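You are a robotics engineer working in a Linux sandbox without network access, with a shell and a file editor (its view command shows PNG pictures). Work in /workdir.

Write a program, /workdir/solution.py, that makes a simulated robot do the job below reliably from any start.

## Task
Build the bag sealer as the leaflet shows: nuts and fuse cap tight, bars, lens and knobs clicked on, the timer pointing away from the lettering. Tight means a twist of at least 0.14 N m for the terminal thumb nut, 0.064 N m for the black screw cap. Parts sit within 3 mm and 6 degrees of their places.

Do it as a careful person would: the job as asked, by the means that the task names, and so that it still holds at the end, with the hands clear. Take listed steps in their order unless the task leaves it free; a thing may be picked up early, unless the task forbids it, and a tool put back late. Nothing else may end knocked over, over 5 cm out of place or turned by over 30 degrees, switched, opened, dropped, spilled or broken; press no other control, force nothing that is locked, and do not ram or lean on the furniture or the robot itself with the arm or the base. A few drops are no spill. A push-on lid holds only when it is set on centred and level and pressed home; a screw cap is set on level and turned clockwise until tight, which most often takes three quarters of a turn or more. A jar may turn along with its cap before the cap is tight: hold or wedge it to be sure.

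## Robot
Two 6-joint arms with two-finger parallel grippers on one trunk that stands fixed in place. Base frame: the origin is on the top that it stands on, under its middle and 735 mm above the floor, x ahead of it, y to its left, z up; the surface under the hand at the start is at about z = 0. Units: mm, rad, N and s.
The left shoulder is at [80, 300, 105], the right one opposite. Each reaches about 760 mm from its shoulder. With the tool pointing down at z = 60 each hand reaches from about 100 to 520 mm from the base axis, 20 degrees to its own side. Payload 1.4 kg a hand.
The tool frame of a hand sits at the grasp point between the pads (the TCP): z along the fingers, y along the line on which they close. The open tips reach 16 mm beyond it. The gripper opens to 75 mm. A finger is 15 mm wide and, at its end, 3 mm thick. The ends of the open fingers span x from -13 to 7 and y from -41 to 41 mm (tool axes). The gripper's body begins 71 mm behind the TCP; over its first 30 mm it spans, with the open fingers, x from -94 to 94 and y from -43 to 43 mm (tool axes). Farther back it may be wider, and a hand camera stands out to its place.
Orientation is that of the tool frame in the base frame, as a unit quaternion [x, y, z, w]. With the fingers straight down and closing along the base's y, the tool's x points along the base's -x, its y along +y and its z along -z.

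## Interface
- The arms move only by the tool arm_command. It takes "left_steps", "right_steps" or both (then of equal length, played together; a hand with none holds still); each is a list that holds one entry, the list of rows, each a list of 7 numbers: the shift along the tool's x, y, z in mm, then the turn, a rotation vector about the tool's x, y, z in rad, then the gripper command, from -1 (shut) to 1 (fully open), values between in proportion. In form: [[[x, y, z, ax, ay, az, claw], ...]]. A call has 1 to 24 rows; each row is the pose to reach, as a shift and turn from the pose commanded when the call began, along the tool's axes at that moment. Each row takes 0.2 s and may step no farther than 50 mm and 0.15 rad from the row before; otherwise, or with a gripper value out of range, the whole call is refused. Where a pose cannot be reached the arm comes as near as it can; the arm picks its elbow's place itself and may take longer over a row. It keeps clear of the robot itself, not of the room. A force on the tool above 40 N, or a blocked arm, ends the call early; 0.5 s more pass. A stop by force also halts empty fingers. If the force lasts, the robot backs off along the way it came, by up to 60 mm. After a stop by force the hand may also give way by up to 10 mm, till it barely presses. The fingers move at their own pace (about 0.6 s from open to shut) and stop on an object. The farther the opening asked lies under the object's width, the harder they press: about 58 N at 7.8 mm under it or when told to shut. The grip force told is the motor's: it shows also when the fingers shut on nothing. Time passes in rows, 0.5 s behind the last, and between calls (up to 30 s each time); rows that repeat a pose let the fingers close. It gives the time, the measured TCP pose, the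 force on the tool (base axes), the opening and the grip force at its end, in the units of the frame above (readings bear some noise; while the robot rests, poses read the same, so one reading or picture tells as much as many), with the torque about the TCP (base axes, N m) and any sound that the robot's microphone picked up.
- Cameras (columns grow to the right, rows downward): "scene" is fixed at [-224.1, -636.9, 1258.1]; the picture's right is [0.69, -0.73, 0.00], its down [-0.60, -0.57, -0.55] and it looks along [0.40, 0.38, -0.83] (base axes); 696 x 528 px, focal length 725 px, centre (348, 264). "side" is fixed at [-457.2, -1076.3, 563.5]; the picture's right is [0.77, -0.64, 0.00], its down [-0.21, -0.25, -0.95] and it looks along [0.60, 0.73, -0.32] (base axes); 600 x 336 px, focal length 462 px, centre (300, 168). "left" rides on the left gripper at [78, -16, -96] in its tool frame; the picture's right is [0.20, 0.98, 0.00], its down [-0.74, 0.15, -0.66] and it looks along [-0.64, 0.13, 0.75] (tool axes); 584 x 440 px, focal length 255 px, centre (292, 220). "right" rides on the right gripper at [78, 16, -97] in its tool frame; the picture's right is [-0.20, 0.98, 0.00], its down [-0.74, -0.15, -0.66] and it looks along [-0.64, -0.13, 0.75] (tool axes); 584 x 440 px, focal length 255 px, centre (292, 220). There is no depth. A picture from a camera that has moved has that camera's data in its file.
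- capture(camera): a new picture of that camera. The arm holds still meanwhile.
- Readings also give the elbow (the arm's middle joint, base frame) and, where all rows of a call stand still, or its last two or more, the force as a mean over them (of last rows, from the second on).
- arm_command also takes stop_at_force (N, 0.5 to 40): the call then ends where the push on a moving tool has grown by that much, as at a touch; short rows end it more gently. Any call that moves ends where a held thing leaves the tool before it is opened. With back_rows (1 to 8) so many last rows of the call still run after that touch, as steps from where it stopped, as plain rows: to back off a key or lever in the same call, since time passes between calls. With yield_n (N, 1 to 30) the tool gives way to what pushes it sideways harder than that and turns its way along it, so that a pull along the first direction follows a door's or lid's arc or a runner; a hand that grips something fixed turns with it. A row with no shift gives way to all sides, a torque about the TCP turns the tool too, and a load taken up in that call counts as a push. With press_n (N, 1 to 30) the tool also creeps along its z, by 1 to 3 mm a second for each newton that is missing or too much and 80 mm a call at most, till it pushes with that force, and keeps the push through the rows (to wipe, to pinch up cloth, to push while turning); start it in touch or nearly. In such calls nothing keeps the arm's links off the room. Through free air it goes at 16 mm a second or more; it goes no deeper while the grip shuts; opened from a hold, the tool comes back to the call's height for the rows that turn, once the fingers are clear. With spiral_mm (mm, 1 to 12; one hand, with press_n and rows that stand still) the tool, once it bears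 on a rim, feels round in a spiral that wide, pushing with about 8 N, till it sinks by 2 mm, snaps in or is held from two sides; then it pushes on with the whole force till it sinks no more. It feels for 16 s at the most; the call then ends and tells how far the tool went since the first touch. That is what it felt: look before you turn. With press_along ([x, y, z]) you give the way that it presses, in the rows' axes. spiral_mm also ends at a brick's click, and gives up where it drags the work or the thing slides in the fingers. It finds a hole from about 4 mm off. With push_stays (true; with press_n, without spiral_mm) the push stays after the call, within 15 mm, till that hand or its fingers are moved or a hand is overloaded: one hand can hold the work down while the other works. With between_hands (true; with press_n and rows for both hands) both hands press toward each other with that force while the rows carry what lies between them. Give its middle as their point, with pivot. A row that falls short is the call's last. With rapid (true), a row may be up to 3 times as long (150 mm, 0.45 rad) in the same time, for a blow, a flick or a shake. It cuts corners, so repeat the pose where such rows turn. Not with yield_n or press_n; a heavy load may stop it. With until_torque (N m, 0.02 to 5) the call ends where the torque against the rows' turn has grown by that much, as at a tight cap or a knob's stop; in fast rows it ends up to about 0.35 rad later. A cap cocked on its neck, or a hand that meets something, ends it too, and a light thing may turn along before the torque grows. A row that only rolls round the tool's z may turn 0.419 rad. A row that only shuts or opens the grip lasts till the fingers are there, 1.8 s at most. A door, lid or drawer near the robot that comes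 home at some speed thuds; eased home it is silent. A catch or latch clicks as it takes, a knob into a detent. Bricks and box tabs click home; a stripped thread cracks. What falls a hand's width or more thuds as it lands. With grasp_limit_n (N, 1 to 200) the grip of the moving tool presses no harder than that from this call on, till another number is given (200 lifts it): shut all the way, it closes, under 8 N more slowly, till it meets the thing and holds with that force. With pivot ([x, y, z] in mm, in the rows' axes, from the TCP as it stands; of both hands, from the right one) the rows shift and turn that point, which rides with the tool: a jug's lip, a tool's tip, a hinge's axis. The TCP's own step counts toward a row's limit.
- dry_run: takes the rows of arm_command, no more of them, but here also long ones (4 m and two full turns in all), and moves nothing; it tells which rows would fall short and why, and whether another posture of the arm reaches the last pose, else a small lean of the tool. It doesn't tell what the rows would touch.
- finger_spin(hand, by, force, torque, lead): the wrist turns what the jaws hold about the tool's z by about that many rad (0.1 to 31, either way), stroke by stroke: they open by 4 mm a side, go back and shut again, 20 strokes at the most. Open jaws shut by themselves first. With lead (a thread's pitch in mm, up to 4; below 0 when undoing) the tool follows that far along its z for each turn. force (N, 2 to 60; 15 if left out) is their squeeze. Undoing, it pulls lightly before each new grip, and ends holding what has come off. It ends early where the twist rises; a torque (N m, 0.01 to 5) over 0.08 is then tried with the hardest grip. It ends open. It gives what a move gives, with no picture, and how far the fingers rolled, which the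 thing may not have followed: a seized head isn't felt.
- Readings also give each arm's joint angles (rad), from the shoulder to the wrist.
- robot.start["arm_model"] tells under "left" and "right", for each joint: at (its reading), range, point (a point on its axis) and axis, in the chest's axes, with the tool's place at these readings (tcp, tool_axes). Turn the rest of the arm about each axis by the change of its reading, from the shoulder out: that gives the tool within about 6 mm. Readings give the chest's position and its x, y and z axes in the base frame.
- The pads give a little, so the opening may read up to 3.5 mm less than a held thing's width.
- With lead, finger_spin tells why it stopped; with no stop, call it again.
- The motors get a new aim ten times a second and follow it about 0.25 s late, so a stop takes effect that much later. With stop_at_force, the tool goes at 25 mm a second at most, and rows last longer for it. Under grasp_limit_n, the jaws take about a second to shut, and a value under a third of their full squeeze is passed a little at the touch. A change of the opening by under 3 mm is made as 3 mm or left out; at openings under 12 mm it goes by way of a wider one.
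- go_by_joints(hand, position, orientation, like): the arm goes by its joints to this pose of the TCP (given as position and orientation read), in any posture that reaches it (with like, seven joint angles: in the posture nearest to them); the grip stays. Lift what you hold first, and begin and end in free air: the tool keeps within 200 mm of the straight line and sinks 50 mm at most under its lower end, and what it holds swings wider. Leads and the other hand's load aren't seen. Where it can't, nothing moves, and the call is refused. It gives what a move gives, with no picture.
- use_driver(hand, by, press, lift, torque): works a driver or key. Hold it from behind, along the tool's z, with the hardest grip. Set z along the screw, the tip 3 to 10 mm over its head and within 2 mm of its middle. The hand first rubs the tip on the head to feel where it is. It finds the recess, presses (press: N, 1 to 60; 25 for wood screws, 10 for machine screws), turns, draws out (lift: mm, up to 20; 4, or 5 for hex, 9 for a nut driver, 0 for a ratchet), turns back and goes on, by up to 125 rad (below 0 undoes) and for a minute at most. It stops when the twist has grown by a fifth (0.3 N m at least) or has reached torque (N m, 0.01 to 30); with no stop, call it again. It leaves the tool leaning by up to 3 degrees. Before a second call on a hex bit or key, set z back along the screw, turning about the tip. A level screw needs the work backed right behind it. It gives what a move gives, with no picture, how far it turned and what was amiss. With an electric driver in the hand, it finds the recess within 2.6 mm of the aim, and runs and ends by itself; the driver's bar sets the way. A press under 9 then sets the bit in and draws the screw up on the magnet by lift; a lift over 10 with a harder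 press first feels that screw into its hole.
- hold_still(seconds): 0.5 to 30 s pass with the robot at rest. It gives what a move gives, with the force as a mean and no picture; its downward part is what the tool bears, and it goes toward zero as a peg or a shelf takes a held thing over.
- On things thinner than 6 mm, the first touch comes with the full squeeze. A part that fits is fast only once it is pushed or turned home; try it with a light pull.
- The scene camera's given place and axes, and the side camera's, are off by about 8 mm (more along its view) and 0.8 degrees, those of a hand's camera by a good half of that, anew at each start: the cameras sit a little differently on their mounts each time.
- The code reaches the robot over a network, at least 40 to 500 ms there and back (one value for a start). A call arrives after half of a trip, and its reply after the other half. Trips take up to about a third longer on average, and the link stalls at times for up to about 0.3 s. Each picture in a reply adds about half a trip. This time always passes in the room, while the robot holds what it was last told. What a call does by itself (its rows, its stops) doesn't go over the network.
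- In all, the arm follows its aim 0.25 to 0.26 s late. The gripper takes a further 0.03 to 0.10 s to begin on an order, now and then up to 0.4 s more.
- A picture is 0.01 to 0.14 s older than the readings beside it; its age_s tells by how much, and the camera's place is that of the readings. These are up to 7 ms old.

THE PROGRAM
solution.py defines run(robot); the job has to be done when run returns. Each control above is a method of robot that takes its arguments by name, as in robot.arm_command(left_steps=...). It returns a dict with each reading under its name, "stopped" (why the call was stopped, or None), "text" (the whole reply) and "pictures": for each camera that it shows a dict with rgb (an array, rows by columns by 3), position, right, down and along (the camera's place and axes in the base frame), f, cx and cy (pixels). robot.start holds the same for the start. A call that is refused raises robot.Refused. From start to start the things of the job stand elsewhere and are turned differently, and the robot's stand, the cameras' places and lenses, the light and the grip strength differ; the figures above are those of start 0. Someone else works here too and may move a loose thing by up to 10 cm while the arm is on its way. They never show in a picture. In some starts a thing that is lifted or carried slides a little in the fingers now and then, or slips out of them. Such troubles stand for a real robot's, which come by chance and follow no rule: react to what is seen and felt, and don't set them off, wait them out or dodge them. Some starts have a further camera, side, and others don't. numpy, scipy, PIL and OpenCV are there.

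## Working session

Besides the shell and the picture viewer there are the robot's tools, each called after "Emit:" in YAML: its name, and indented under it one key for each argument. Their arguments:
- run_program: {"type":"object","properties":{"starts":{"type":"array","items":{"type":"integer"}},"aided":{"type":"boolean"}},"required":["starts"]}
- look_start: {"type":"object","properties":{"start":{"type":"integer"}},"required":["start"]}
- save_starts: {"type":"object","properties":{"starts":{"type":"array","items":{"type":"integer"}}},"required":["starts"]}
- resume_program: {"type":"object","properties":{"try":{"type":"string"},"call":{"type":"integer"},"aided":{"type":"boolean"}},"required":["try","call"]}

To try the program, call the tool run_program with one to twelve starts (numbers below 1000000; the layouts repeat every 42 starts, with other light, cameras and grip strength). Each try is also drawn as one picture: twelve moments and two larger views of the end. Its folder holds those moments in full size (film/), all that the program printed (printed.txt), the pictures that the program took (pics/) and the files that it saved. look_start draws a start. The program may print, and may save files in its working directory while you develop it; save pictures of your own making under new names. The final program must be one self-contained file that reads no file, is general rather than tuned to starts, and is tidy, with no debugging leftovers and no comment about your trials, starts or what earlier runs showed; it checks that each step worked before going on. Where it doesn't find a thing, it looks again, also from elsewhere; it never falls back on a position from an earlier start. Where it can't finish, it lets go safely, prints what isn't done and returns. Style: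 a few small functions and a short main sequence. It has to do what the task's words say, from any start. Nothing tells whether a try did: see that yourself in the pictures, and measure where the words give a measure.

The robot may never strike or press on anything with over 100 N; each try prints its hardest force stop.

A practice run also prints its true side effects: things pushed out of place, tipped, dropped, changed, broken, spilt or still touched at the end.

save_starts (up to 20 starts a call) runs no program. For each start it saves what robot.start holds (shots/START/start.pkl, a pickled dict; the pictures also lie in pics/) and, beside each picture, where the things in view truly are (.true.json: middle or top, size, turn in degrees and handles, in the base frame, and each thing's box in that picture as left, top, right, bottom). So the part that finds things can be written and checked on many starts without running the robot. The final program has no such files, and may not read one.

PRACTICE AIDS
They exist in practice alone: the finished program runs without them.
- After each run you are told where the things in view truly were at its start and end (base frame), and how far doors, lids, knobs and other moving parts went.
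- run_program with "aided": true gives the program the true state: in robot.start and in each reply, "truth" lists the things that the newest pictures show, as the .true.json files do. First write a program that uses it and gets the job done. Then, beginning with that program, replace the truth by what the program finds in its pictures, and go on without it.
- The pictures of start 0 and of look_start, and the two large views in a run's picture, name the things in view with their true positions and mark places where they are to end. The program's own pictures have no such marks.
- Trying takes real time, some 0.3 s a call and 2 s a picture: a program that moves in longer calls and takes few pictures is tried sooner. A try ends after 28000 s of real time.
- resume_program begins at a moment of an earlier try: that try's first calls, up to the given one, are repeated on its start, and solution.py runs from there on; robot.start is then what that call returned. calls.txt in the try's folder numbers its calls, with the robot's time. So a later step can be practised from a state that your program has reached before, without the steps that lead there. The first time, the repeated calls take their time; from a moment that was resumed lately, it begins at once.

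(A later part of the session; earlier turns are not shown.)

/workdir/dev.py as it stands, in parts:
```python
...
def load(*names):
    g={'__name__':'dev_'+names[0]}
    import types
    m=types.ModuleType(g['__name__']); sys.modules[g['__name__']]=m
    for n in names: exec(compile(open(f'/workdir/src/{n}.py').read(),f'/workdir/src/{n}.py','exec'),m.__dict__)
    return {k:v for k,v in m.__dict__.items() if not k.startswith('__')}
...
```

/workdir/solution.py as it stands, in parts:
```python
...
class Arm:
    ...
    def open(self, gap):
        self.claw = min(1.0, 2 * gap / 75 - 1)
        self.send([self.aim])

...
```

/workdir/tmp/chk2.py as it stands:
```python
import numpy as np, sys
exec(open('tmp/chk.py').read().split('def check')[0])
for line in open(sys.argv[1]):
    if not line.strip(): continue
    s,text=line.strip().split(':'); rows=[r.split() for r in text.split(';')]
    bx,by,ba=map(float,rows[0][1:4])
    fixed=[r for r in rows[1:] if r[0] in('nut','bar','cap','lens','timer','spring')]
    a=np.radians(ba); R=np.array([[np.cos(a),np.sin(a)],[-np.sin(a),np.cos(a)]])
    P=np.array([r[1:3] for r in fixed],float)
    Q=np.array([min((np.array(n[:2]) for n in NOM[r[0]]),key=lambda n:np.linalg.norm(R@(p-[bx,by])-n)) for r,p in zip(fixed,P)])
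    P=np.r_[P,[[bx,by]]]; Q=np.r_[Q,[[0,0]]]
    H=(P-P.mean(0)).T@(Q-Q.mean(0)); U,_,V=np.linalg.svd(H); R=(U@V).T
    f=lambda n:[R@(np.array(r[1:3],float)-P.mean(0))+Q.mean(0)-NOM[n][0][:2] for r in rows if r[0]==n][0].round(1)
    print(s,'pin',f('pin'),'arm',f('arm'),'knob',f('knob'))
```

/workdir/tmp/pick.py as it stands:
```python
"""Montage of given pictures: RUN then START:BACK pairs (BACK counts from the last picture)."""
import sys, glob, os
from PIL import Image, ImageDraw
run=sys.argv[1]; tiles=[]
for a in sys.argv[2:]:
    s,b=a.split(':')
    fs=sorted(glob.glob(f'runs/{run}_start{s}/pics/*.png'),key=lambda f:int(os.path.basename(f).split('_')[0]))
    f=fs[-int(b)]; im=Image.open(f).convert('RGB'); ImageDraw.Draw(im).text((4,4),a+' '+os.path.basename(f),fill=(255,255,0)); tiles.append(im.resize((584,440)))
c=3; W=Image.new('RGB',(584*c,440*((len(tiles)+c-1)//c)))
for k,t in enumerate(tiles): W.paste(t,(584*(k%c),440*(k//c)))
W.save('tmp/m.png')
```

Emit:
run_program:
  starts: [248,251,275,247,267,279,211,215,218,250]
  aided: false

```text
start 248: the program ran to its end; ended at 2074 s after 1342 calls; force stops 0; side effects: none; picture: runs/044_start248/film.png
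truly, at the start (base frame, mm): sealer body middle [303.0, -47.0, 53.0], turned -99.0 degrees; white insulator bar middle [345.0, 290.0, 14.0], turned -91.0 degrees; heating strip middle [399.0, 289.0, 17.0], turned -91.0 degrees; brown non-stick cover middle [451.0, 289.0, 16.0], turned -91.0 degrees; return spring middle [160.0, 271.0, 21.0], turned -122.0 degrees; sealer arm middle [447.0, -30.0, 31.0], turned -92.0 degrees; red hinge pin middle [313.0, -388.0, 15.0], turned 11.0 degrees; fuse middle [262.0, -301.0, 22.0], turned -89.0 degrees; terminal thumb nut middle [277.0, 328.0, 13.0], turned 66.0 degrees; terminal thumb nut middle [307.0, 367.0, 13.0], turned -72.0 degrees; clamp bar middle [383.0, -329.0, 21.0], turned -89.0 degrees; clamp bar middle [431.0, -328.0, 21.0], turned -89.0 degrees; black push knob middle [399.0, -448.0, 23.0], turned 30.0 degrees; black screw cap middle [263.0, -356.0, 21.0], turned -89.0 degrees; orange lamp lens middle [239.0, -425.0, 14.0], turned 163.0 degrees; white timer knob middle [317.0, -288.0, 15.0], turned 44.0 degrees
truly, at the end (base frame, mm): sealer body middle [303.0, -47.0, 53.0], turned -99.0 degrees; white insulator bar middle [303.0, -116.0, 70.0], turned 81.0 degrees; heating strip middle [303.0, -115.0, 80.0], turned 81.0 degrees; brown non-stick cover middle [303.0, -115.0, 72.0], turned -99.0 degrees; return spring middle [322.0, -2.0, 83.0], turned -89.0 degrees; sealer arm middle [320.0, -22.0, 118.0], turned -99.0 degrees; red hinge pin middle [332.0, 101.0, 92.0], turned -99.0 degrees; fuse middle [273.0, -2.0, 78.0], turned -40.0 degrees; terminal thumb nut middle [317.0, -35.0, 89.0], turned 12.0 degrees; terminal thumb nut middle [291.0, -197.0, 89.0], turned 141.0 degrees; clamp bar middle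 [285.0, -113.0, 79.0], turned 81.0 degrees; clamp bar middle [322.0, -119.0, 79.0], turned 81.0 degrees; black push knob middle [299.0, -151.0, 163.0], turned 109.0 degrees; black screw cap middle [273.0, -1.0, 83.0], turned 5.0 degrees; orange lamp lens middle [261.0, -52.0, 70.0], turned -144.0 degrees; white timer knob middle [286.0, 55.0, 73.0], turned -99.0 degrees
Looking round anew, as the timer is not where it was.
Looking round anew, as the fingers did not get round the lever.
The sealer is built.

start 251: the program ran to its end; ended at 2459 s after 1514 calls; force stops 0; side effects: none; picture: runs/044_start251/film.png
truly, at the start (base frame, mm): sealer body middle [302.0, 63.0, 53.0], turned -82.0 degrees; white insulator bar middle [343.0, 385.0, 14.0], turned -90.0 degrees; heating strip middle [397.0, 385.0, 17.0], turned -90.0 degrees; brown non-stick cover middle [449.0, 385.0, 16.0], turned -90.0 degrees; return spring middle [167.0, 271.0, 21.0], turned -124.0 degrees; sealer arm middle [432.0, 98.0, 31.0], turned -91.0 degrees; red hinge pin middle [504.0, -339.0, 9.0], turned -168.0 degrees; fuse middle [285.0, -190.0, 22.0], turned -90.0 degrees; terminal thumb nut middle [307.0, 437.0, 13.0], turned -50.0 degrees; terminal thumb nut middle [256.0, 435.0, 13.0], turned 110.0 degrees; clamp bar middle [405.0, -220.0, 21.0], turned -90.0 degrees; clamp bar middle [453.0, -220.0, 21.0], turned -90.0 degrees; black push knob middle [440.0, -315.0, 23.0], turned -90.0 degrees; black screw cap middle [298.0, -310.0, 18.0], turned 52.0 degrees; orange lamp lens middle [337.0, -131.0, 8.0], turned -168.0 degrees; white timer knob middle [346.0, -247.0, 15.0], turned 4.0 degrees
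truly, at the end (base frame, mm): sealer body middle [302.0, 62.0, 53.0], turned -82.0 degrees; white insulator bar middle [323.0, -3.0, 70.0], turned 98.0 degrees; heating strip middle [323.0, -4.0, 80.0], turned 98.0 degrees; brown non-stick cover middle [323.0, -3.0, 72.0], turned 98.0 degrees; return spring middle [307.0, 111.0, 83.0], turned -86.0 degrees; sealer arm middle [310.0, 91.0, 118.0], turned -82.0 degrees; red hinge pin middle [286.0, 212.0, 92.0], turned -76.0 degrees; terminal thumb nut middle [311.0, 78.0, 89.0], turned -146.0 degrees; terminal thumb nut middle [335.0, -84.0, 89.0], turned 11.0 degrees; clamp bar middle [342.0, 0.0, 79.0], turned -82.0 degrees; clamp bar middle [305.0, -6.0, 79.0], turned -82.0 degrees; black push knob middle [329.0, -38.0, 162.0], turned -52.0 degrees; black screw cap middle [259.0, 97.0, 83.0], turned -175.0 degrees; orange lamp lens middle [264.0, 45.0, 70.0], turned 141.0 degrees; white timer knob middle [255.0, 155.0, 73.0], turned -81.0 degrees; sealer parts tray middle [365.0, 385.0, 9.0], turned -90.0 degrees
Looking round anew, as the cover does not go in.
Looking round anew, as the fingers did not get round the cover.
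The sealer is built.

start 275: the program ran to its end; ended at 1672 s after 1043 calls; force stops 0; side effects: none; picture: runs/044_start275/film.png
truly, at the start (base frame, mm): sealer body middle [294.0, 84.0, 53.0], turned -88.0 degrees; white insulator bar middle [359.0, 429.0, 14.0], turned -87.0 degrees; heating strip middle [413.0, 432.0, 17.0], turned -87.0 degrees; brown non-stick cover middle [465.0, 435.0, 16.0], turned -87.0 degrees; return spring middle [202.0, 337.0, 21.0], turned -138.0 degrees; sealer arm middle [411.0, 71.0, 31.0], turned -93.0 degrees; red hinge pin middle [320.0, -218.0, 15.0], turned 144.0 degrees; fuse middle [276.0, -162.0, 22.0], turned -97.0 degrees; terminal thumb nut middle [270.0, 457.0, 13.0], turned -77.0 degrees; terminal thumb nut middle [306.0, 427.0, 13.0], turned -87.0 degrees; clamp bar middle [392.0, -207.0, 21.0], turned -97.0 degrees; clamp bar middle [439.0, -213.0, 21.0], turned -97.0 degrees; black push knob middle [414.0, -305.0, 23.0], turned -97.0 degrees; black screw cap middle [269.0, -216.0, 21.0], turned -97.0 degrees; orange lamp lens middle [246.0, -175.0, 14.0], turned -128.0 degrees; white timer knob middle [258.0, -312.0, 15.0], turned -67.0 degrees
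truly, at the end (base frame, mm): sealer body middle [294.0, 84.0, 53.0], turned -88.0 degrees; white insulator bar middle [309.0, 17.0, 70.0], turned 92.0 degrees; heating strip middle [309.0, 17.0, 80.0], turned 92.0 degrees; brown non-stick cover middle [309.0, 17.0, 72.0], turned 92.0 degrees; return spring middle [305.0, 132.0, 83.0], turned 104.0 degrees; sealer arm middle [305.0, 112.0, 118.0], turned -88.0 degrees; red hinge pin middle [294.0, 235.0, 92.0], turned -88.0 degrees; terminal thumb nut middle [312.0, -65.0, 89.0], turned -63.0 degrees; terminal thumb nut middle [306.0, 99.0, 89.0], turned 152.0 degrees; clamp bar middle [328.0, 17.0, 79.0], turned -88.0 degrees; clamp bar middle [290.0, 16.0, 79.0], turned -88.0 degrees; black push knob middle [311.0, -18.0, 162.0], turned 24.0 degrees; black screw cap middle [256.0, 123.0, 83.0], turned -111.0 degrees; orange lamp lens middle [255.0, 71.0, 70.0], turned -177.0 degrees; white timer knob middle [258.0, 181.0, 73.0], turned -88.0 degrees; sealer parts tray middle [381.0, 431.0, 9.0], turned -87.0 degrees
The sealer is built.

start 247: the program ran to its end; ended at 2207 s after 1366 calls; force stops 0; side effects: none; picture: runs/044_start247/film.png
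truly, at the start (base frame, mm): sealer body middle [258.0, 78.0, 53.0], turned -99.0 degrees; white insulator bar middle [333.0, 386.0, 14.0], turned -89.0 degrees; heating strip middle [387.0, 387.0, 17.0], turned -89.0 degrees; brown non-stick cover middle [439.0, 387.0, 16.0], turned -89.0 degrees; return spring middle [291.0, 299.0, 27.0], turned -139.0 degrees; sealer arm middle [422.0, 96.0, 31.0], turned -85.0 degrees; red hinge pin middle [510.0, -373.0, 9.0], turned -101.0 degrees; fuse middle [271.0, -180.0, 22.0], turned -91.0 degrees; terminal thumb nut middle [251.0, 467.0, 13.0], turned 104.0 degrees; terminal thumb nut middle [280.0, 386.0, 13.0], turned -89.0 degrees; clamp bar middle [390.0, -212.0, 21.0], turned -91.0 degrees; clamp bar middle [438.0, -213.0, 21.0], turned -91.0 degrees; black push knob middle [418.0, -337.0, 23.0], turned -93.0 degrees; black screw cap middle [326.0, -246.0, 18.0], turned -175.0 degrees; orange lamp lens middle [254.0, -221.0, 14.0], turned -64.0 degrees; white timer knob middle [312.0, -172.0, 15.0], turned -80.0 degrees
truly, at the end (base frame, mm): sealer body middle [258.0, 78.0, 53.0], turned -99.0 degrees; white insulator bar middle [258.0, 9.0, 70.0], turned 81.0 degrees; heating strip middle [258.0, 9.0, 80.0], turned 80.0 degrees; brown non-stick cover middle [259.0, 10.0, 72.0], turned 80.0 degrees; sealer arm middle [275.0, 103.0, 118.0], turned -99.0 degrees; red hinge pin middle [288.0, 225.0, 92.0], turned -100.0 degrees; terminal thumb nut middle [245.0, -72.0, 89.0], turned 166.0 degrees; clamp bar middle [240.0, 12.0, 79.0], turned -99.0 degrees; clamp bar middle [277.0, 6.0, 79.0], turned -100.0 degrees; black push knob middle [253.0, -26.0, 162.0], turned -59.0 degrees; black screw cap middle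 [228.0, 123.0, 83.0], turned 172.0 degrees; orange lamp lens middle [216.0, 72.0, 70.0], turned -2.0 degrees; white timer knob middle [241.0, 180.0, 73.0], turned -102.0 degrees; sealer parts tray middle [355.0, 387.0, 9.0], turned -89.0 degrees; sealer fittings tray middle [350.0, -246.0, 9.0], turned -91.0 degrees; arm rest middle [421.0, 107.0, 10.0], turned -85.0 degrees
Looking round anew, as the bar is not where it was.
Stopped, as the lever is not seen to stay in the middle. Not done: straightening the lever

start 267: the program ran to its end; ended at 2912 s after 1933 calls; force stops 0; side effects: none; picture: runs/044_start267/film.png
truly, at the start (base frame, mm): sealer body middle [302.0, -43.0, 53.0], turned -83.0 degrees; white insulator bar middle [332.0, 286.0, 14.0], turned -89.0 degrees; heating strip middle [386.0, 287.0, 17.0], turned -89.0 degrees; brown non-stick cover middle [438.0, 288.0, 16.0], turned -89.0 degrees; return spring middle [167.0, 188.0, 21.0], turned 129.0 degrees; sealer arm middle [426.0, -53.0, 31.0], turned -86.0 degrees; red hinge pin middle [338.0, -418.0, 15.0], turned -85.0 degrees; fuse middle [252.0, -299.0, 22.0], turned -85.0 degrees; terminal thumb nut middle [293.0, 379.0, 13.0], turned 73.0 degrees; terminal thumb nut middle [492.0, 370.0, 7.0], turned 29.0 degrees; clamp bar middle [374.0, -320.0, 21.0], turned -85.0 degrees; clamp bar middle [422.0, -316.0, 21.0], turned -85.0 degrees; black push knob middle [417.0, -412.0, 23.0], turned -85.0 degrees; black screw cap middle [306.0, -319.0, 18.0], turned 107.0 degrees; orange lamp lens middle [316.0, -377.0, 14.0], turned -39.0 degrees; white timer knob middle [257.0, -423.0, 15.0], turned -17.0 degrees
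truly, at the end (base frame, mm): sealer body middle [302.0, -43.0, 53.0], turned -83.0 degrees; white insulator bar middle [322.0, -109.0, 70.0], turned -83.0 degrees; heating strip middle [321.0, -109.0, 80.0], turned -83.0 degrees; brown non-stick cover middle [323.0, -109.0, 72.0], turned -83.0 degrees; return spring middle [308.0, 5.0, 83.0], turned 76.0 degrees; sealer arm middle [310.0, -15.0, 118.0], turned -83.0 degrees; red hinge pin middle [289.0, 107.0, 92.0], turned -83.0 degrees; terminal thumb nut middle [312.0, -28.0, 89.0], turned -110.0 degrees; terminal thumb nut middle [331.0, -191.0, 89.0], turned -53.0 degrees; clamp bar middle [340.0, -107.0, 79.0], turned 97.0 degrees; clamp bar middle [303.0, -112.0, 79.0], turned 97.0 degrees; black push knob middle [324.0, -145.0, 162.0], turned -16.0 degrees; black screw cap middle [260.0, -8.0, 83.0], turned 145.0 degrees; orange lamp lens middle [263.0, -60.0, 70.0], turned 31.0 degrees; white timer knob middle [257.0, 50.0, 73.0], turned -80.0 degrees; sealer fittings tray middle [337.0, -358.0, 9.0], turned -85.0 degrees
Looking round anew, as the lens does not go in.
Looking round anew, as the lens is not where it was.
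Looking round anew, as the lens does not go in.
Looking round anew, as the cap is not where it was.
The sealer is built.

start 279: the program ran to its end; ended at 2166 s after 1411 calls; force stops 0; side effects: none; picture: runs/044_start279/film.png
truly, at the start (base frame, mm): sealer body middle [261.0, 120.0, 53.0], turned 92.0 degrees; white insulator bar middle [375.0, 454.0, 14.0], turned -80.0 degrees; heating strip middle [428.0, 463.0, 17.0], turned -80.0 degrees; brown non-stick cover middle [479.0, 472.0, 16.0], turned -80.0 degrees; return spring middle [165.0, 337.0, 21.0], turned -137.0 degrees; sealer arm middle [434.0, 107.0, 31.0], turned -90.0 degrees; red hinge pin middle [262.0, -317.0, 9.0], turned -88.0 degrees; terminal thumb nut middle [312.0, 504.0, 13.0], turned -80.0 degrees; terminal thumb nut middle [236.0, 481.0, 7.0], turned -55.0 degrees; clamp bar middle [389.0, -155.0, 21.0], turned -94.0 degrees; clamp bar middle [436.0, -159.0, 21.0], turned -94.0 degrees; black push knob middle [388.0, -263.0, 23.0], turned -41.0 degrees; black screw cap middle [192.0, -162.0, 12.0], turned 162.0 degrees; orange lamp lens middle [318.0, -271.0, 14.0], turned -134.0 degrees; white timer knob middle [340.0, -129.0, 15.0], turned 85.0 degrees; sealer fittings tray middle [346.0, -187.0, 9.0], turned -94.0 degrees
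truly, at the end (base frame, mm): sealer body middle [261.0, 120.0, 53.0], turned 92.0 degrees; white insulator bar middle [246.0, 188.0, 70.0], turned 92.0 degrees; heating strip middle [247.0, 189.0, 80.0], turned 92.0 degrees; brown non-stick cover middle [246.0, 188.0, 72.0], turned -88.0 degrees; return spring middle [250.0, 73.0, 83.0], turned 1.0 degrees; sealer arm middle [249.0, 93.0, 118.0], turned 92.0 degrees; red hinge pin middle [259.0, -30.0, 92.0], turned 91.0 degrees; terminal thumb nut middle [249.0, 106.0, 89.0], turned 151.0 degrees; terminal thumb nut middle [245.0, 270.0, 89.0], turned -155.0 degrees; clamp bar middle [266.0, 188.0, 79.0], turned -88.0 degrees; clamp bar middle [228.0, 187.0, 79.0], turned -88.0 degrees; black push knob middle [245.0, 223.0, 163.0], turned -40.0 degrees; black screw cap middle [299.0, 81.0, 83.0], turned -168.0 degrees; orange lamp lens middle [300.0, 133.0, 70.0], turned -146.0 degrees; white timer knob middle [297.0, 23.0, 73.0], turned 91.0 degrees; sealer parts tray middle [397.0, 457.0, 9.0], turned -80.0 degrees
Looking round anew, as the insulator is not where it was.
Looking round anew, as the fingers did not get round the strip.
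The sealer is built.

start 211: the program ran to its end; ended at 2084 s after 1271 calls; force stops 0; side effects: none; picture: runs/044_start211/film.png
truly, at the start (base frame, mm): sealer body middle [238.0, 60.0, 53.0], turned -115.0 degrees; white insulator bar middle [343.0, 398.0, 14.0], turned -91.0 degrees; heating strip middle [397.0, 396.0, 17.0], turned -91.0 degrees; brown non-stick cover middle [449.0, 395.0, 16.0], turned -91.0 degrees; return spring middle [259.0, 378.0, 27.0], turned -177.0 degrees; sealer arm middle [421.0, 110.0, 31.0], turned -81.0 degrees; red hinge pin middle [365.0, -349.0, 15.0], turned -7.0 degrees; fuse middle [285.0, -190.0, 22.0], turned -90.0 degrees; terminal thumb nut middle [470.0, 314.0, 13.0], turned 84.0 degrees; terminal thumb nut middle [269.0, 491.0, 13.0], turned -137.0 degrees; clamp bar middle [405.0, -220.0, 21.0], turned -90.0 degrees; clamp bar middle [453.0, -220.0, 21.0], turned -90.0 degrees; black push knob middle [440.0, -315.0, 23.0], turned -90.0 degrees; black screw cap middle [218.0, -200.0, 12.0], turned 180.0 degrees; orange lamp lens middle [288.0, -333.0, 14.0], turned -27.0 degrees; white timer knob middle [344.0, -189.0, 15.0], turned -135.0 degrees
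truly, at the end (base frame, mm): sealer body middle [238.0, 60.0, 53.0], turned -115.0 degrees; white insulator bar middle [220.0, -6.0, 70.0], turned 65.0 degrees; heating strip middle [220.0, -6.0, 80.0], turned 64.0 degrees; brown non-stick cover middle [220.0, -6.0, 72.0], turned 65.0 degrees; return spring middle [269.0, 98.0, 83.0], turned 97.0 degrees; sealer arm middle [261.0, 80.0, 118.0], turned -115.0 degrees; red hinge pin middle [308.0, 194.0, 92.0], turned -116.0 degrees; terminal thumb nut middle [255.0, 68.0, 89.0], turned 1.0 degrees; terminal thumb nut middle [185.0, -80.0, 89.0], turned 22.0 degrees; clamp bar middle [203.0, 2.0, 79.0], turned -115.0 degrees; clamp bar middle [237.0, -15.0, 79.0], turned -116.0 degrees; black push knob middle [205.0, -38.0, 162.0], turned 4.0 degrees; black screw cap middle [222.0, 112.0, 83.0], turned 123.0 degrees; orange lamp lens middle [197.0, 66.0, 70.0], turned 51.0 degrees; white timer knob middle [251.0, 163.0, 73.0], turned -113.0 degrees; sealer parts tray middle [365.0, 397.0, 9.0], turned -91.0 degrees
The sealer is built.

start 215: the program ran to its end; ended at 2319 s after 1391 calls; force stops 0; side effects: none; picture: runs/044_start215/film.png
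truly, at the start (base frame, mm): sealer body middle [325.0, 133.0, 53.0], turned -91.0 degrees; white insulator bar middle [363.0, 461.0, 14.0], turned -84.0 degrees; heating strip middle [416.0, 467.0, 17.0], turned -84.0 degrees; brown non-stick cover middle [468.0, 472.0, 16.0], turned -84.0 degrees; return spring middle [142.0, 347.0, 21.0], turned 77.0 degrees; sealer arm middle [463.0, 124.0, 31.0], turned -86.0 degrees; red hinge pin middle [333.0, -289.0, 15.0], turned 107.0 degrees; terminal thumb nut middle [278.0, 496.0, 13.0], turned 95.0 degrees; terminal thumb nut middle [469.0, 388.0, 13.0], turned 29.0 degrees; clamp bar middle [394.0, -163.0, 21.0], turned -93.0 degrees; clamp bar middle [442.0, -165.0, 21.0], turned -93.0 degrees; black push knob middle [425.0, -276.0, 23.0], turned 129.0 degrees; black screw cap middle [253.0, -265.0, 18.0], turned 176.0 degrees; orange lamp lens middle [303.0, -214.0, 14.0], turned -96.0 degrees; white timer knob middle [252.0, -193.0, 15.0], turned -92.0 degrees; sealer fittings tray middle [352.0, -196.0, 9.0], turned -93.0 degrees
truly, at the end (base frame, mm): sealer body middle [325.0, 133.0, 53.0], turned -91.0 degrees; white insulator bar middle [335.0, 65.0, 70.0], turned 89.0 degrees; heating strip middle [336.0, 65.0, 80.0], turned 89.0 degrees; brown non-stick cover middle [336.0, 64.0, 72.0], turned 89.0 degrees; return spring middle [338.0, 180.0, 83.0], turned 105.0 degrees; sealer arm middle [338.0, 160.0, 118.0], turned -90.0 degrees; red hinge pin middle [332.0, 283.0, 92.0], turned -92.0 degrees; terminal thumb nut middle [334.0, -18.0, 89.0], turned -13.0 degrees; terminal thumb nut middle [337.0, 146.0, 89.0], turned 12.0 degrees; clamp bar middle [317.0, 65.0, 79.0], turned -91.0 degrees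; clamp bar middle [354.0, 64.0, 79.0], turned -91.0 degrees; black push knob middle [337.0, 29.0, 162.0], turned -141.0 degrees; black screw cap middle [288.0, 173.0, 83.0], turned -165.0 degrees; white timer knob middle [293.0, 231.0, 73.0], turned -88.0 degrees; sealer parts tray middle [384.0, 463.0, 9.0], turned -84.0 degrees; sealer fittings tray middle [352.0, -196.0, 9.0], turned -93.0 degrees
Looking round anew, as the insulator is not where it was.
The sealer is built.

start 218: the program ran to its end; ended at 2607 s after 1342 calls; force stops 0; side effects: none; picture: runs/044_start218/film.png
truly, at the start (base frame, mm): sealer body middle [216.0, 81.0, 53.0], turned -74.0 degrees; white insulator bar middle [293.0, 392.0, 14.0], turned -90.0 degrees; heating strip middle [347.0, 393.0, 17.0], turned -90.0 degrees; brown non-stick cover middle [399.0, 393.0, 16.0], turned -90.0 degrees; return spring middle [216.0, 311.0, 27.0], turned 60.0 degrees; sealer arm middle [365.0, 100.0, 31.0], turned -88.0 degrees; red hinge pin middle [262.0, -350.0, 15.0], turned 114.0 degrees; terminal thumb nut middle [420.0, 482.0, 13.0], turned -99.0 degrees; terminal thumb nut middle [218.0, 458.0, 13.0], turned 2.0 degrees; clamp bar middle [327.0, -213.0, 21.0], turned -80.0 degrees; clamp bar middle [375.0, -204.0, 21.0], turned -80.0 degrees; black push knob middle [398.0, -301.0, 23.0], turned 65.0 degrees; black screw cap middle [282.0, -275.0, 18.0], turned -175.0 degrees; orange lamp lens middle [199.0, -333.0, 14.0], turned 128.0 degrees; white timer knob middle [229.0, -262.0, 15.0], turned 15.0 degrees; sealer fittings tray middle [294.0, -254.0, 9.0], turned -80.0 degrees
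truly, at the end (base frame, mm): sealer body middle [216.0, 81.0, 53.0], turned -74.0 degrees; white insulator bar middle [247.0, 19.0, 70.0], turned 106.0 degrees; heating strip middle [246.0, 19.0, 80.0], turned 106.0 degrees; brown non-stick cover middle [247.0, 20.0, 72.0], turned 106.0 degrees; return spring middle [215.0, 129.0, 83.0], turned 61.0 degrees; sealer arm middle [221.0, 110.0, 118.0], turned -73.0 degrees; red hinge pin middle [179.0, 226.0, 92.0], turned -74.0 degrees; terminal thumb nut middle [224.0, 97.0, 89.0], turned 139.0 degrees; terminal thumb nut middle [269.0, -60.0, 89.0], turned -107.0 degrees; clamp bar middle [265.0, 24.0, 79.0], turned 106.0 degrees; clamp bar middle [229.0, 13.0, 79.0], turned -74.0 degrees; black push knob middle [259.0, -15.0, 162.0], turned 125.0 degrees; black screw cap middle [170.0, 109.0, 83.0], turned -135.0 degrees; orange lamp lens middle [181.0, 58.0, 70.0], turned 165.0 degrees; white timer knob middle [158.0, 166.0, 73.0], turned -72.0 degrees; sealer parts tray middle [315.0, 392.0, 9.0], turned -90.0 degrees
Looking round anew, as the bar is not where it was.
The sealer is built.

start 250: the program ran to its end; ended at 2313 s after 1391 calls; force stops 0; side effects: none; picture: runs/044_start250/film.png
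truly, at the start (base frame, mm): sealer body middle [309.0, -51.0, 53.0], turned -94.0 degrees; white insulator bar middle [343.0, 285.0, 14.0], turned -90.0 degrees; heating strip middle [397.0, 285.0, 17.0], turned -90.0 degrees; brown non-stick cover middle [449.0, 285.0, 16.0], turned -90.0 degrees; return spring middle [209.0, 234.0, 21.0], turned -131.0 degrees; sealer arm middle [448.0, -66.0, 31.0], turned -106.0 degrees; red hinge pin middle [545.0, -367.0, 9.0], turned 11.0 degrees; fuse middle [285.0, -290.0, 22.0], turned -90.0 degrees; terminal thumb nut middle [260.0, 333.0, 13.0], turned 91.0 degrees; terminal thumb nut middle [449.0, 377.0, 13.0], turned -49.0 degrees; clamp bar middle [405.0, -320.0, 21.0], turned -90.0 degrees; clamp bar middle [453.0, -320.0, 21.0], turned -90.0 degrees; black push knob middle [230.0, -343.0, 17.0], turned -14.0 degrees; black screw cap middle [290.0, -394.0, 18.0], turned -175.0 degrees; orange lamp lens middle [342.0, -357.0, 14.0], turned -75.0 degrees; white timer knob middle [353.0, -299.0, 15.0], turned -156.0 degrees
truly, at the end (base frame, mm): sealer body middle [308.0, -52.0, 53.0], turned -94.0 degrees; white insulator bar middle [315.0, -121.0, 70.0], turned -94.0 degrees; heating strip middle [315.0, -120.0, 80.0], turned 86.0 degrees; brown non-stick cover middle [315.0, -119.0, 72.0], turned 86.0 degrees; return spring middle [323.0, -5.0, 83.0], turned -90.0 degrees; sealer arm middle [323.0, -25.0, 118.0], turned -93.0 degrees; red hinge pin middle [323.0, 98.0, 92.0], turned -94.0 degrees; terminal thumb nut middle [310.0, -202.0, 89.0], turned -109.0 degrees; terminal thumb nut middle [321.0, -38.0, 89.0], turned 126.0 degrees; clamp bar middle [334.0, -122.0, 79.0], turned 86.0 degrees;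 clamp bar middle [297.0, -119.0, 79.0], turned 86.0 degrees; black push knob middle [316.0, -156.0, 162.0], turned -15.0 degrees; black screw cap middle [274.0, -9.0, 83.0], turned 118.0 degrees; orange lamp lens middle [267.0, -61.0, 70.0], turned -17.0 degrees; white timer knob middle [282.0, 48.0, 73.0], turned -95.0 degrees; sealer fittings tray middle [365.0, -355.0, 9.0], turned -90.0 degrees
The sealer is built.
```

```bash
cd /workdir; cat > tmp/end044.txt <<'E'
248:body 303 -47 -99;ins 303 -116 70 81;strip 303 -115 80 81;cover 303 -115 72 -99;spring 322 -2 83;arm 320 -22 118 -99;pin 332 101 92 -99;fuse 273 -2 78;nut 317 -35 89;nut 291 -197 89;bar 285 -113 79 81;bar 322 -119 79 81;knob 299 -151 163;cap 273 -1 83;lens 261 -52 70;timer 286 55 73 -99
251:body 302 62 -82;ins 323 -3 70 98;strip 323 -4 80 98;cover 323 -3 72 98;spring 307 111 83;arm 310 91 118 -82;pin 286 212 92 -76;nut 311 78 89;nut 335 -84 89;bar 342 0 79 -82;bar 305 -6 79 -82;knob 329 -38 162;cap 259 97 83;lens 264 45 70;timer 255 155 73 -81
275:body 294 84 -88;ins 309 17 70 92;strip 309 17 80 92;cover 309 17 72 92;spring 305 132 83;arm 305 112 118 -88;pin 294 235 92 -88;nut 312 -65 89;nut 306 99 89;bar 328 17 79 -88;bar 290 16 79 -88;knob 311 -18 162;cap 256 123 83;lens 255 71 70;timer 258 181 73 -88
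247:body 258 78 -99;ins 258 9 70 81;strip 258 9 80 80;cover 259 10 72 80;arm 275 103 118 -99;pin 288 225 92 -100;nut 245 -72 89;bar 240 12 79 -99;bar 277 6 79 -100;knob 253 -26 162;cap 228 123 83;lens 216 72 70;timer 241 180 73 -102
267:body 302 -43 -83;ins 322 -109 70 -83;strip 321 -109 80 -83;cover 323 -109 72 -83;spring 308 5 83;arm 310 -15 118 -83;pin 289 107 92 -83;nut 312 -28 89;nut 331 -191 89;bar 340 -107 79 97;bar 303 -112 79 97;knob 324 -145 162;cap 260 -8 83;lens 263 -60 70;timer 257 50 73 -80
279:body 261 120 92;ins 246 188 70 92;strip 247 189 80 92;cover 246 188 72 -88;spring 250 73 83;arm 249 93 118 92;pin 259 -30 92 91;nut 249 106 89;nut 245 270 89;bar 266 188 79 -88;bar 228 187 79 -88;knob 245 223 163;cap 299 81 83;lens 300 133 70;timer 297 23 73 91
211:body 238 60 -115;ins 220 -6 70 65;strip 220 -6 80 64;cover 220 -6 72 65;spring 269 98 83;arm 261 80 118 -115;pin 308 194 92 -116;nut 255 68 89;nut 185 -80 89;bar 203 2 79 -115;bar 237 -15 79 -116;knob 205 -38 162;cap 222 112 83;lens 197 66 70;timer 251 163 73 -113
215:body 325 133 -91;ins 335 65 70 89;strip 336 65 80 89;cover 336 64 72 89;spring 338 180 83;arm 338 160 118 -90;pin 332 283 92 -92;nut 334 -18 89;nut 337 146 89;bar 317 65 79 -91;bar 354 64 79 -91;knob 337 29 162;cap 288 173 83;timer 293 231 73 -88
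218:body 216 81 -74;ins 247 19 70 106;strip 246 19 80 106;cover 247 20 72 106;spring 215 129 83;arm 221 110 118 -73;pin 179 226 92 -74;nut 224 97 89;nut 269 -60 89;bar 265 24 79 106;bar 229 13 79 -74;knob 259 -15 162;cap 170 109 83;lens 181 58 70;timer 158 166 73 -72
250:body 308 -52 -94;ins 315 -121 70 -94;strip 315 -120 80 86;cover 315 -119 72 86;spring 323 -5 83;arm 323 -25 118 -93;pin 323 98 92 -94;nut 310 -202 89;nut 321 -38 89;bar 334 -122 79 86;bar 297 -119 79 86;knob 316 -156 162;cap 274 -9 83;lens 267 -61 70;timer 282 48 73 -95
E
python3 tmp/chk.py tmp/end044.txt; python3 tmp/chk2.py tmp/end044.txt; python3 tmp/pick.py 044 247:1 247:3 247:44 215:1 215:40 251:1 251:14 251:17 251:20; tail -40 runs/044_start247/calls.txt | tr '\n' ';' | cut -c1-1200
```

```text
248 worst strip 1.4 mm [-0.9 -1.1  0. ] | worst turn ins 0.2 | not listed: []
251 worst knob 1.2 mm [-1.   0.5 -0.5] | worst turn pin 5.8 | not listed: []
275 worst knob 1.6 mm [-1.2  0.9 -0.5] | worst turn ins -0.3 | not listed: []
247 worst arm 1.2 mm [-0.9  0.7  0. ] | worst turn timer -2.6 | not listed: ['nut', 'spring']
267 worst knob 2.3 mm [ 0.1 -2.2 -0.5] | worst turn timer 3.2 | not listed: []
279 worst spring 1.4 mm [1.3 0.4 0. ] | worst turn pin -0.7 | not listed: []
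211 worst arm 1.4 mm [-1.4  0.2  0. ] | worst turn timer 2.3 | not listed: []
215 worst knob 1.5 mm [ 0.   1.5 -0.5] | worst turn timer 2.8 | not listed: ['lens']
218 worst knob 2.2 mm [ 0.4  2.1 -0.5] | worst turn timer 1.6 | not listed: []
250 worst knob 2.6 mm [-0.5  2.5 -0.5] | worst turn timer -1.4 | not listed: []
248 pin [-0.7 -0.9] arm [-0.9  1. ] knob [-0.5  1. ]
251 pin [-0.2 -0.1] arm [-0.6  0.3] knob [-0.5  0.6]
275 pin [-0.7 -1.1] arm [-0.9 -0.5] knob [-1.1  0.8]
247 pin [-0.1 -0.1] arm [-1.1  1. ] knob [-0.6  0.2]
267 pin [-0.9 -0.8] arm [-0.7 -0.3] knob [-0.3 -1.7]
279 pin [-0.1 -0.1] arm [-0.4  0.6] knob [-0.6  1.1]
211 pin [-0.9 -0.4] arm [-1.2  0. ] knob [-0.9  0.1]
215 pin [-0.6 -1.3] arm [-1.2  0.8] knob [-0.5  2.1]
218 pin [-0.1 -2.1] arm [-0.6  0.4] knob [-0.2  2.7]
250 pin [-0.4 -1.2] arm [-1.2  1.1] knob [-0.3  3. ]
1327 2145.5 s arm_command;1328 2147.7 s arm_command;1329 2147.8 s capture;1330 2149.7 s arm_command;1331 2151.3 s arm_command;1332 2152.9 s arm_command;1333 2154.6 s arm_command;1334 2156.2 s arm_command;1335 2157.8 s arm_command;1336 2159.4 s arm_command;1337 2162.0 s arm_command;1338 2163.0 s arm_command;1339 2163.1 s capture;1340 2165.0 s arm_command;1341 2166.6 s arm_command;1342 2168.2 s arm_command;1343 2170.8 s arm_command;1344 2171.8 s arm_command;1345 2171.9 s capture;1346 2173.8 s arm_command;1347 2175.4 s arm_command;1348 2177.0 s arm_command;1349 2178.6 s arm_command;1350 2180.2 s arm_command;1351 2181.8 s arm_command;1352 2183.4 s arm_command;1353 2185.0 s arm_command;1354 2186.7 s arm_command;1355 2188.2 s arm_command;1356 2189.1 s go_by_joints;1357 2191.7 s arm_command;1358 2192.7 s arm_command;1359 2192.8 s capture;1360 2195.5 s arm_command;1361 2197.7 s arm_command;1362 2200.0 s arm_command;1363 2204.8 s arm_command;1364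 2205.6 s go_by_joints;1365 2206.6 s arm_command;1366 2207.4 s go_by_joints;
```

View /workdir/tmp/m.png

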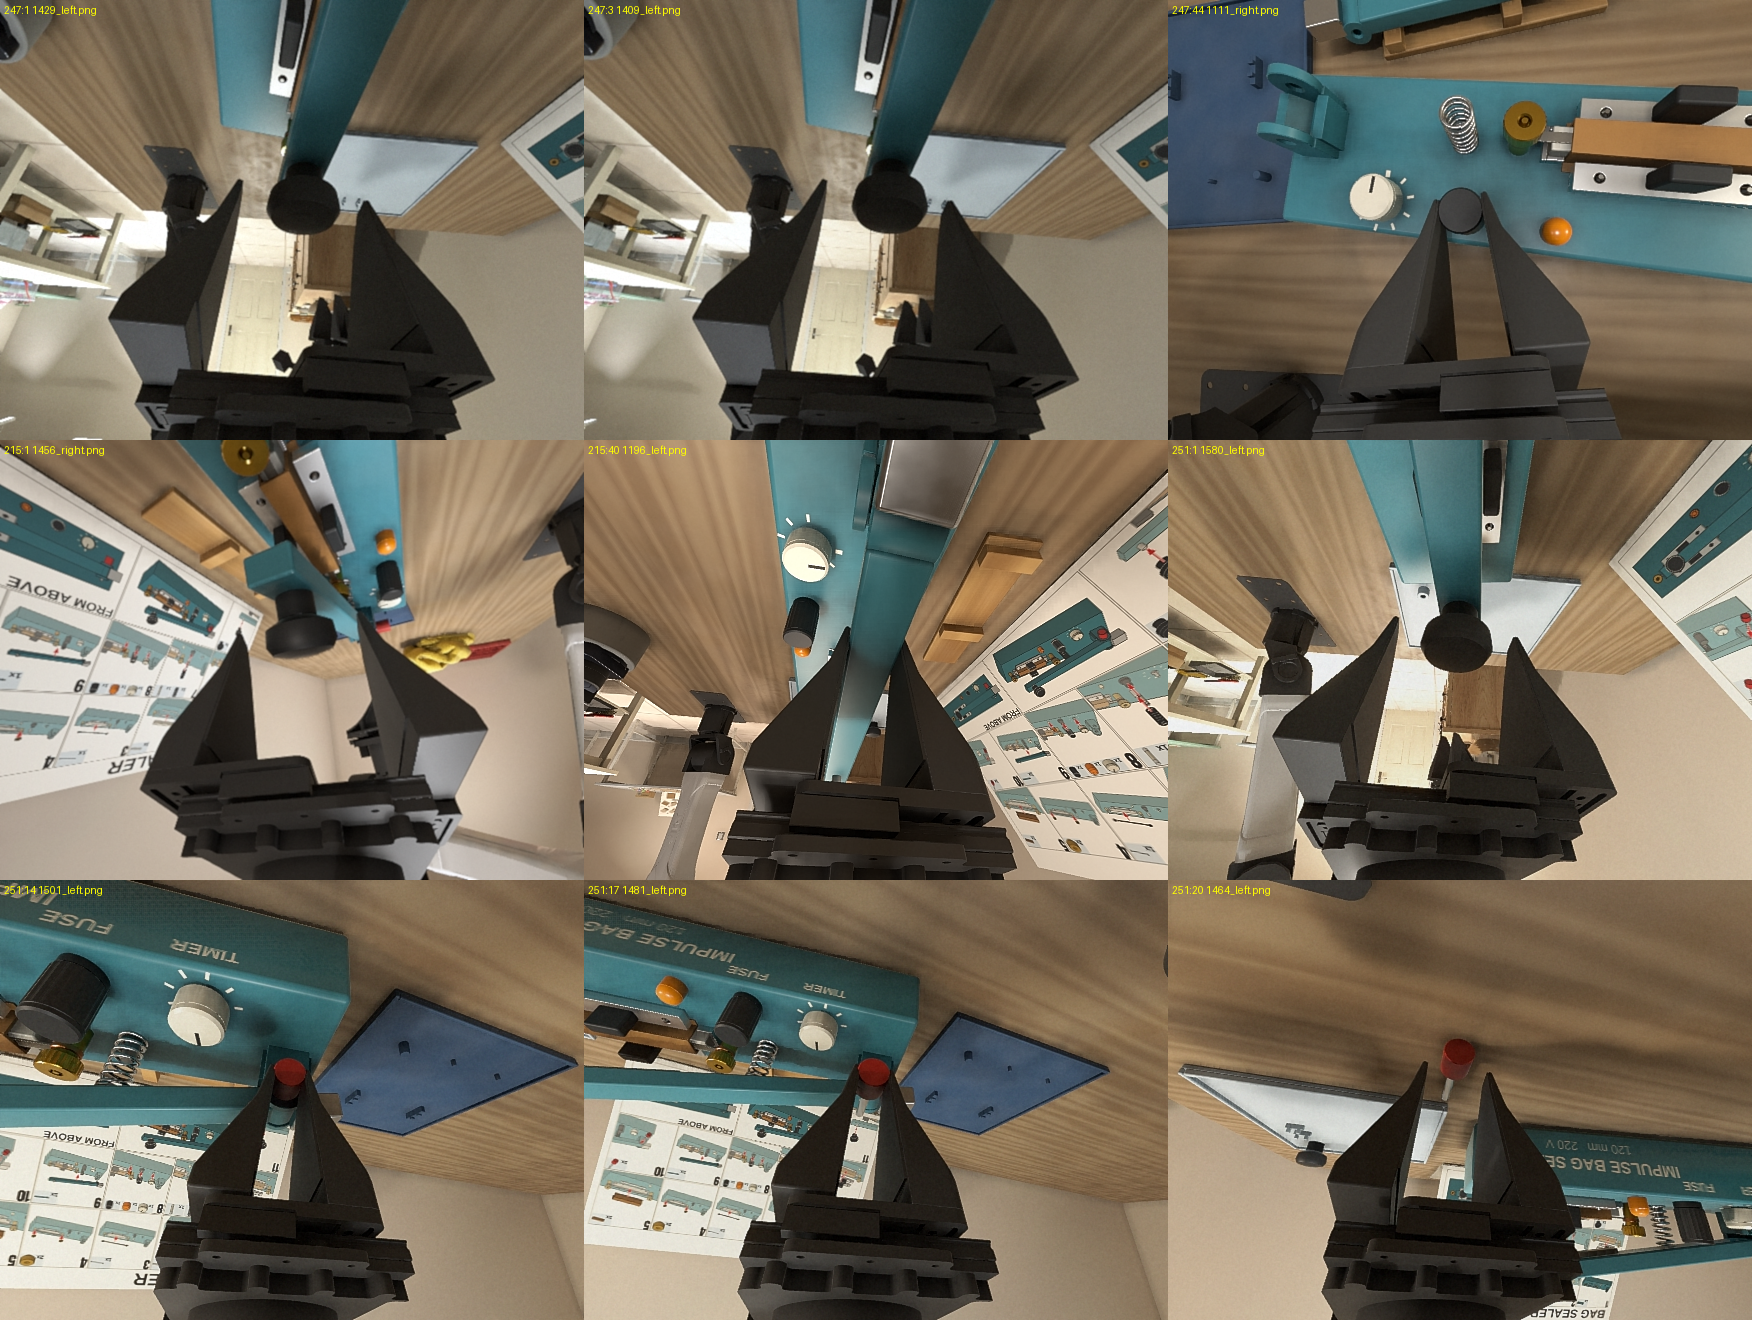

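```bash
cd /workdir; python3 - <<'E'
import glob,os,json
from PIL import Image, ImageDraw
import numpy as np
def pics(s): return sorted(glob.glob(f'runs/044_start{s}/pics/*.png'),key=lambda f:int(os.path.basename(f).split('_')[0]))
tiles=[]
for s in (248,251,275,247,267,279,211,215,218,250):
    fs=pics(s); best=[]
    for f in fs:
        j=json.load(open(f[:-4]+'.json')); best.append(j)
    B={248:(303,-47,-99),251:(302,62,-82),275:(294,84,-88),247:(258,78,-99),267:(302,-43,-83),279:(261,120,92),211:(238,60,-115),215:(325,133,-91),218:(216,81,-74),250:(308,-52,-94)}[s]
    a=np.radians(B[2]); R=np.array([[np.cos(a),-np.sin(a)],[np.sin(a),np.cos(a)]])
    def cam(j):
        g=lambda *n:np.array(next(j[k] for k in n if k in j),float)
        return g('position','pos'),np.array([g('right'),g('down'),g('along','forward')])
    def px(j,l,z):
        p,A=cam(j); c=A@(np.r_[R@l+B[:2],z]-p); return 255*c[:2]/c[2]+[292,220],c[2]
    # pictures with the timer's place between the fingertips come right after the fuse and before the cap
    near=[k for k,j in enumerate(best) if (lambda u,d:70<d<190 and abs(u[0]-292)<30 and abs(u[1]-190)<60)(*px(j,[-98,-33],75))]
    runs=[k for k in near if k+1 in near and k+2 in near]
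    k=runs[0]+1 if runs else near[0]
    u,_=px(best[k],[-40,-37],85); im=Image.open(fs[k]).convert('RGB').crop((u[0]-70,u[1]-70,u[0]+70,u[1]+70)).resize((350,350),Image.LANCZOS)
    ImageDraw.Draw(im).text((4,4),f'{s} {os.path.basename(fs[k])}',fill=(255,255,0)); tiles.append(im)
W=Image.new('RGB',(1750,700+440))
for k,t in enumerate(tiles): W.paste(t,(350*(k%5),350*(k//5)))
for k,b in enumerate((13,12,5)):
    f=pics(251)[-b]; im=Image.open(f).convert('RGB'); ImageDraw.Draw(im).text((4,4),'251 '+os.path.basename(f),fill=(255,255,0)); W.paste(im,(584*k,700))
W.save('tmp/m.png')
E
cmp solution.py runs/044_start248/solution.py && echo same; grep -nE "open\(['\"]|pickle|truth|log\(['\"]|DEV|start [0-9]" solution.py
```

```text
same
```

View /workdir/tmp/m.png

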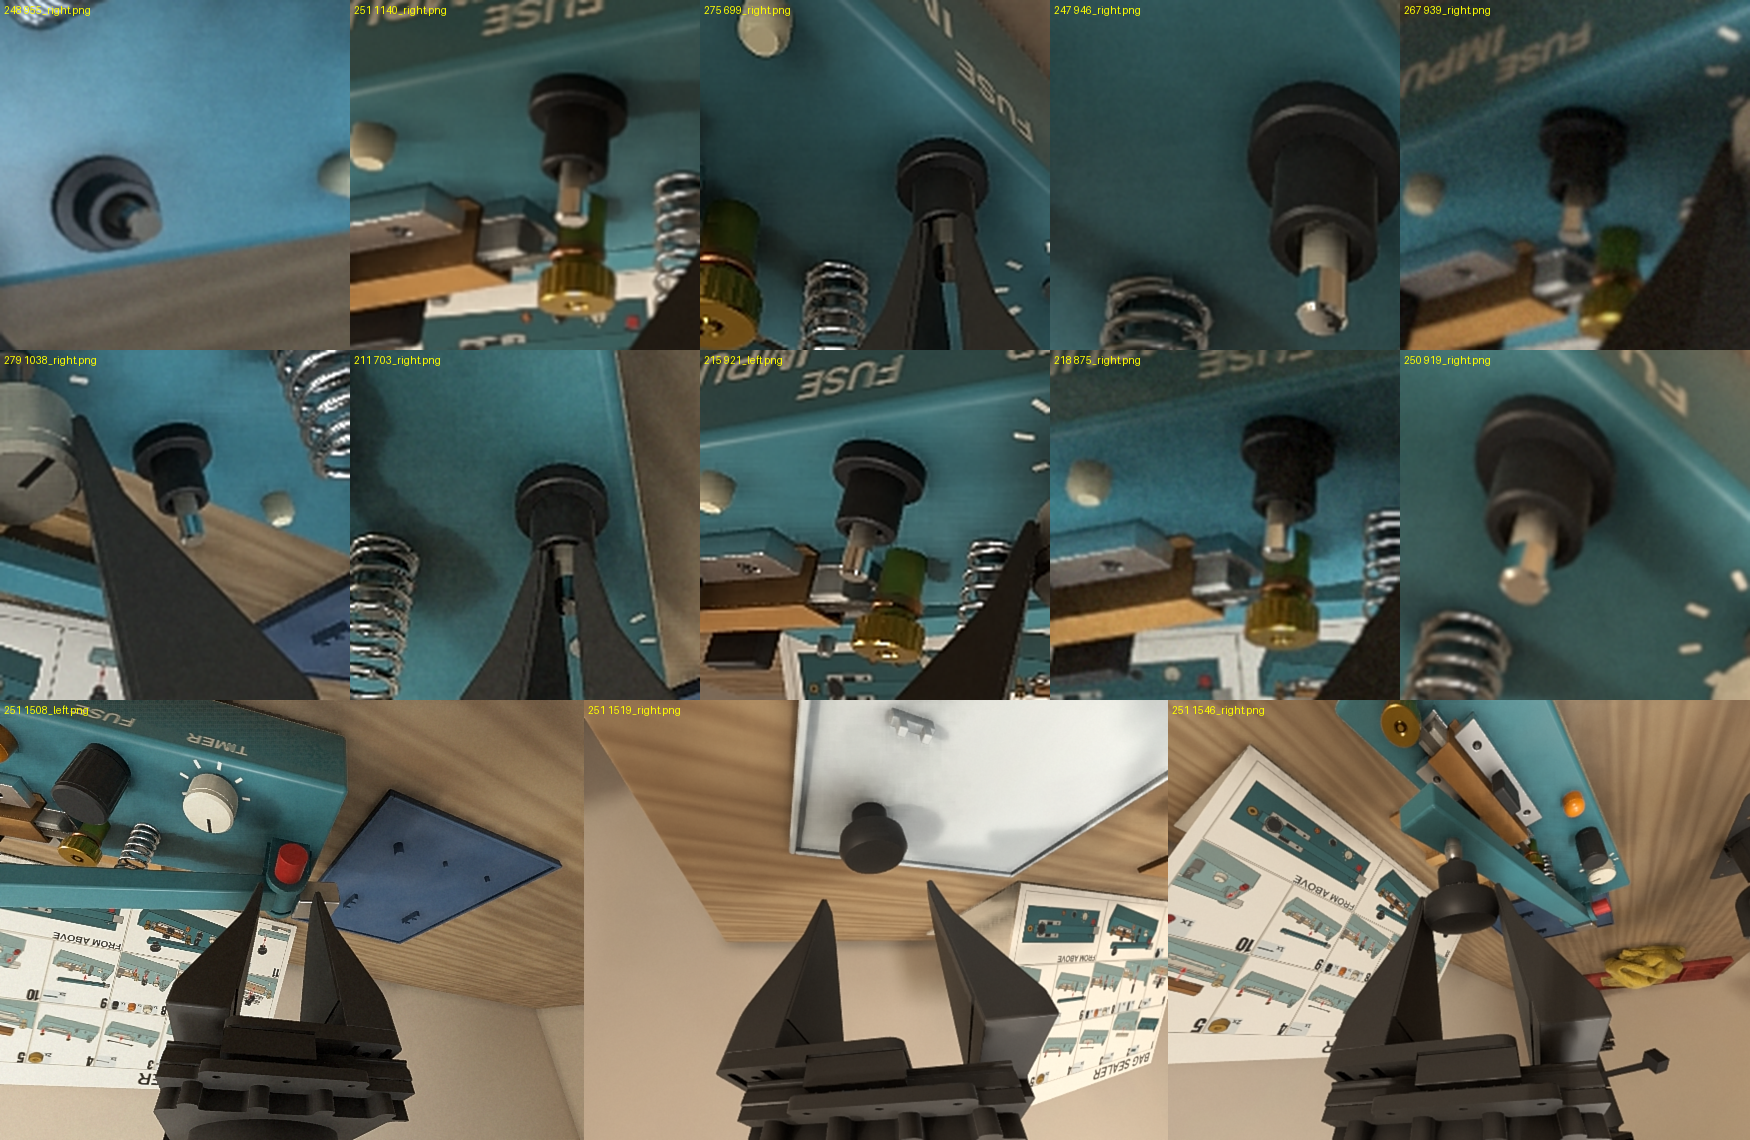

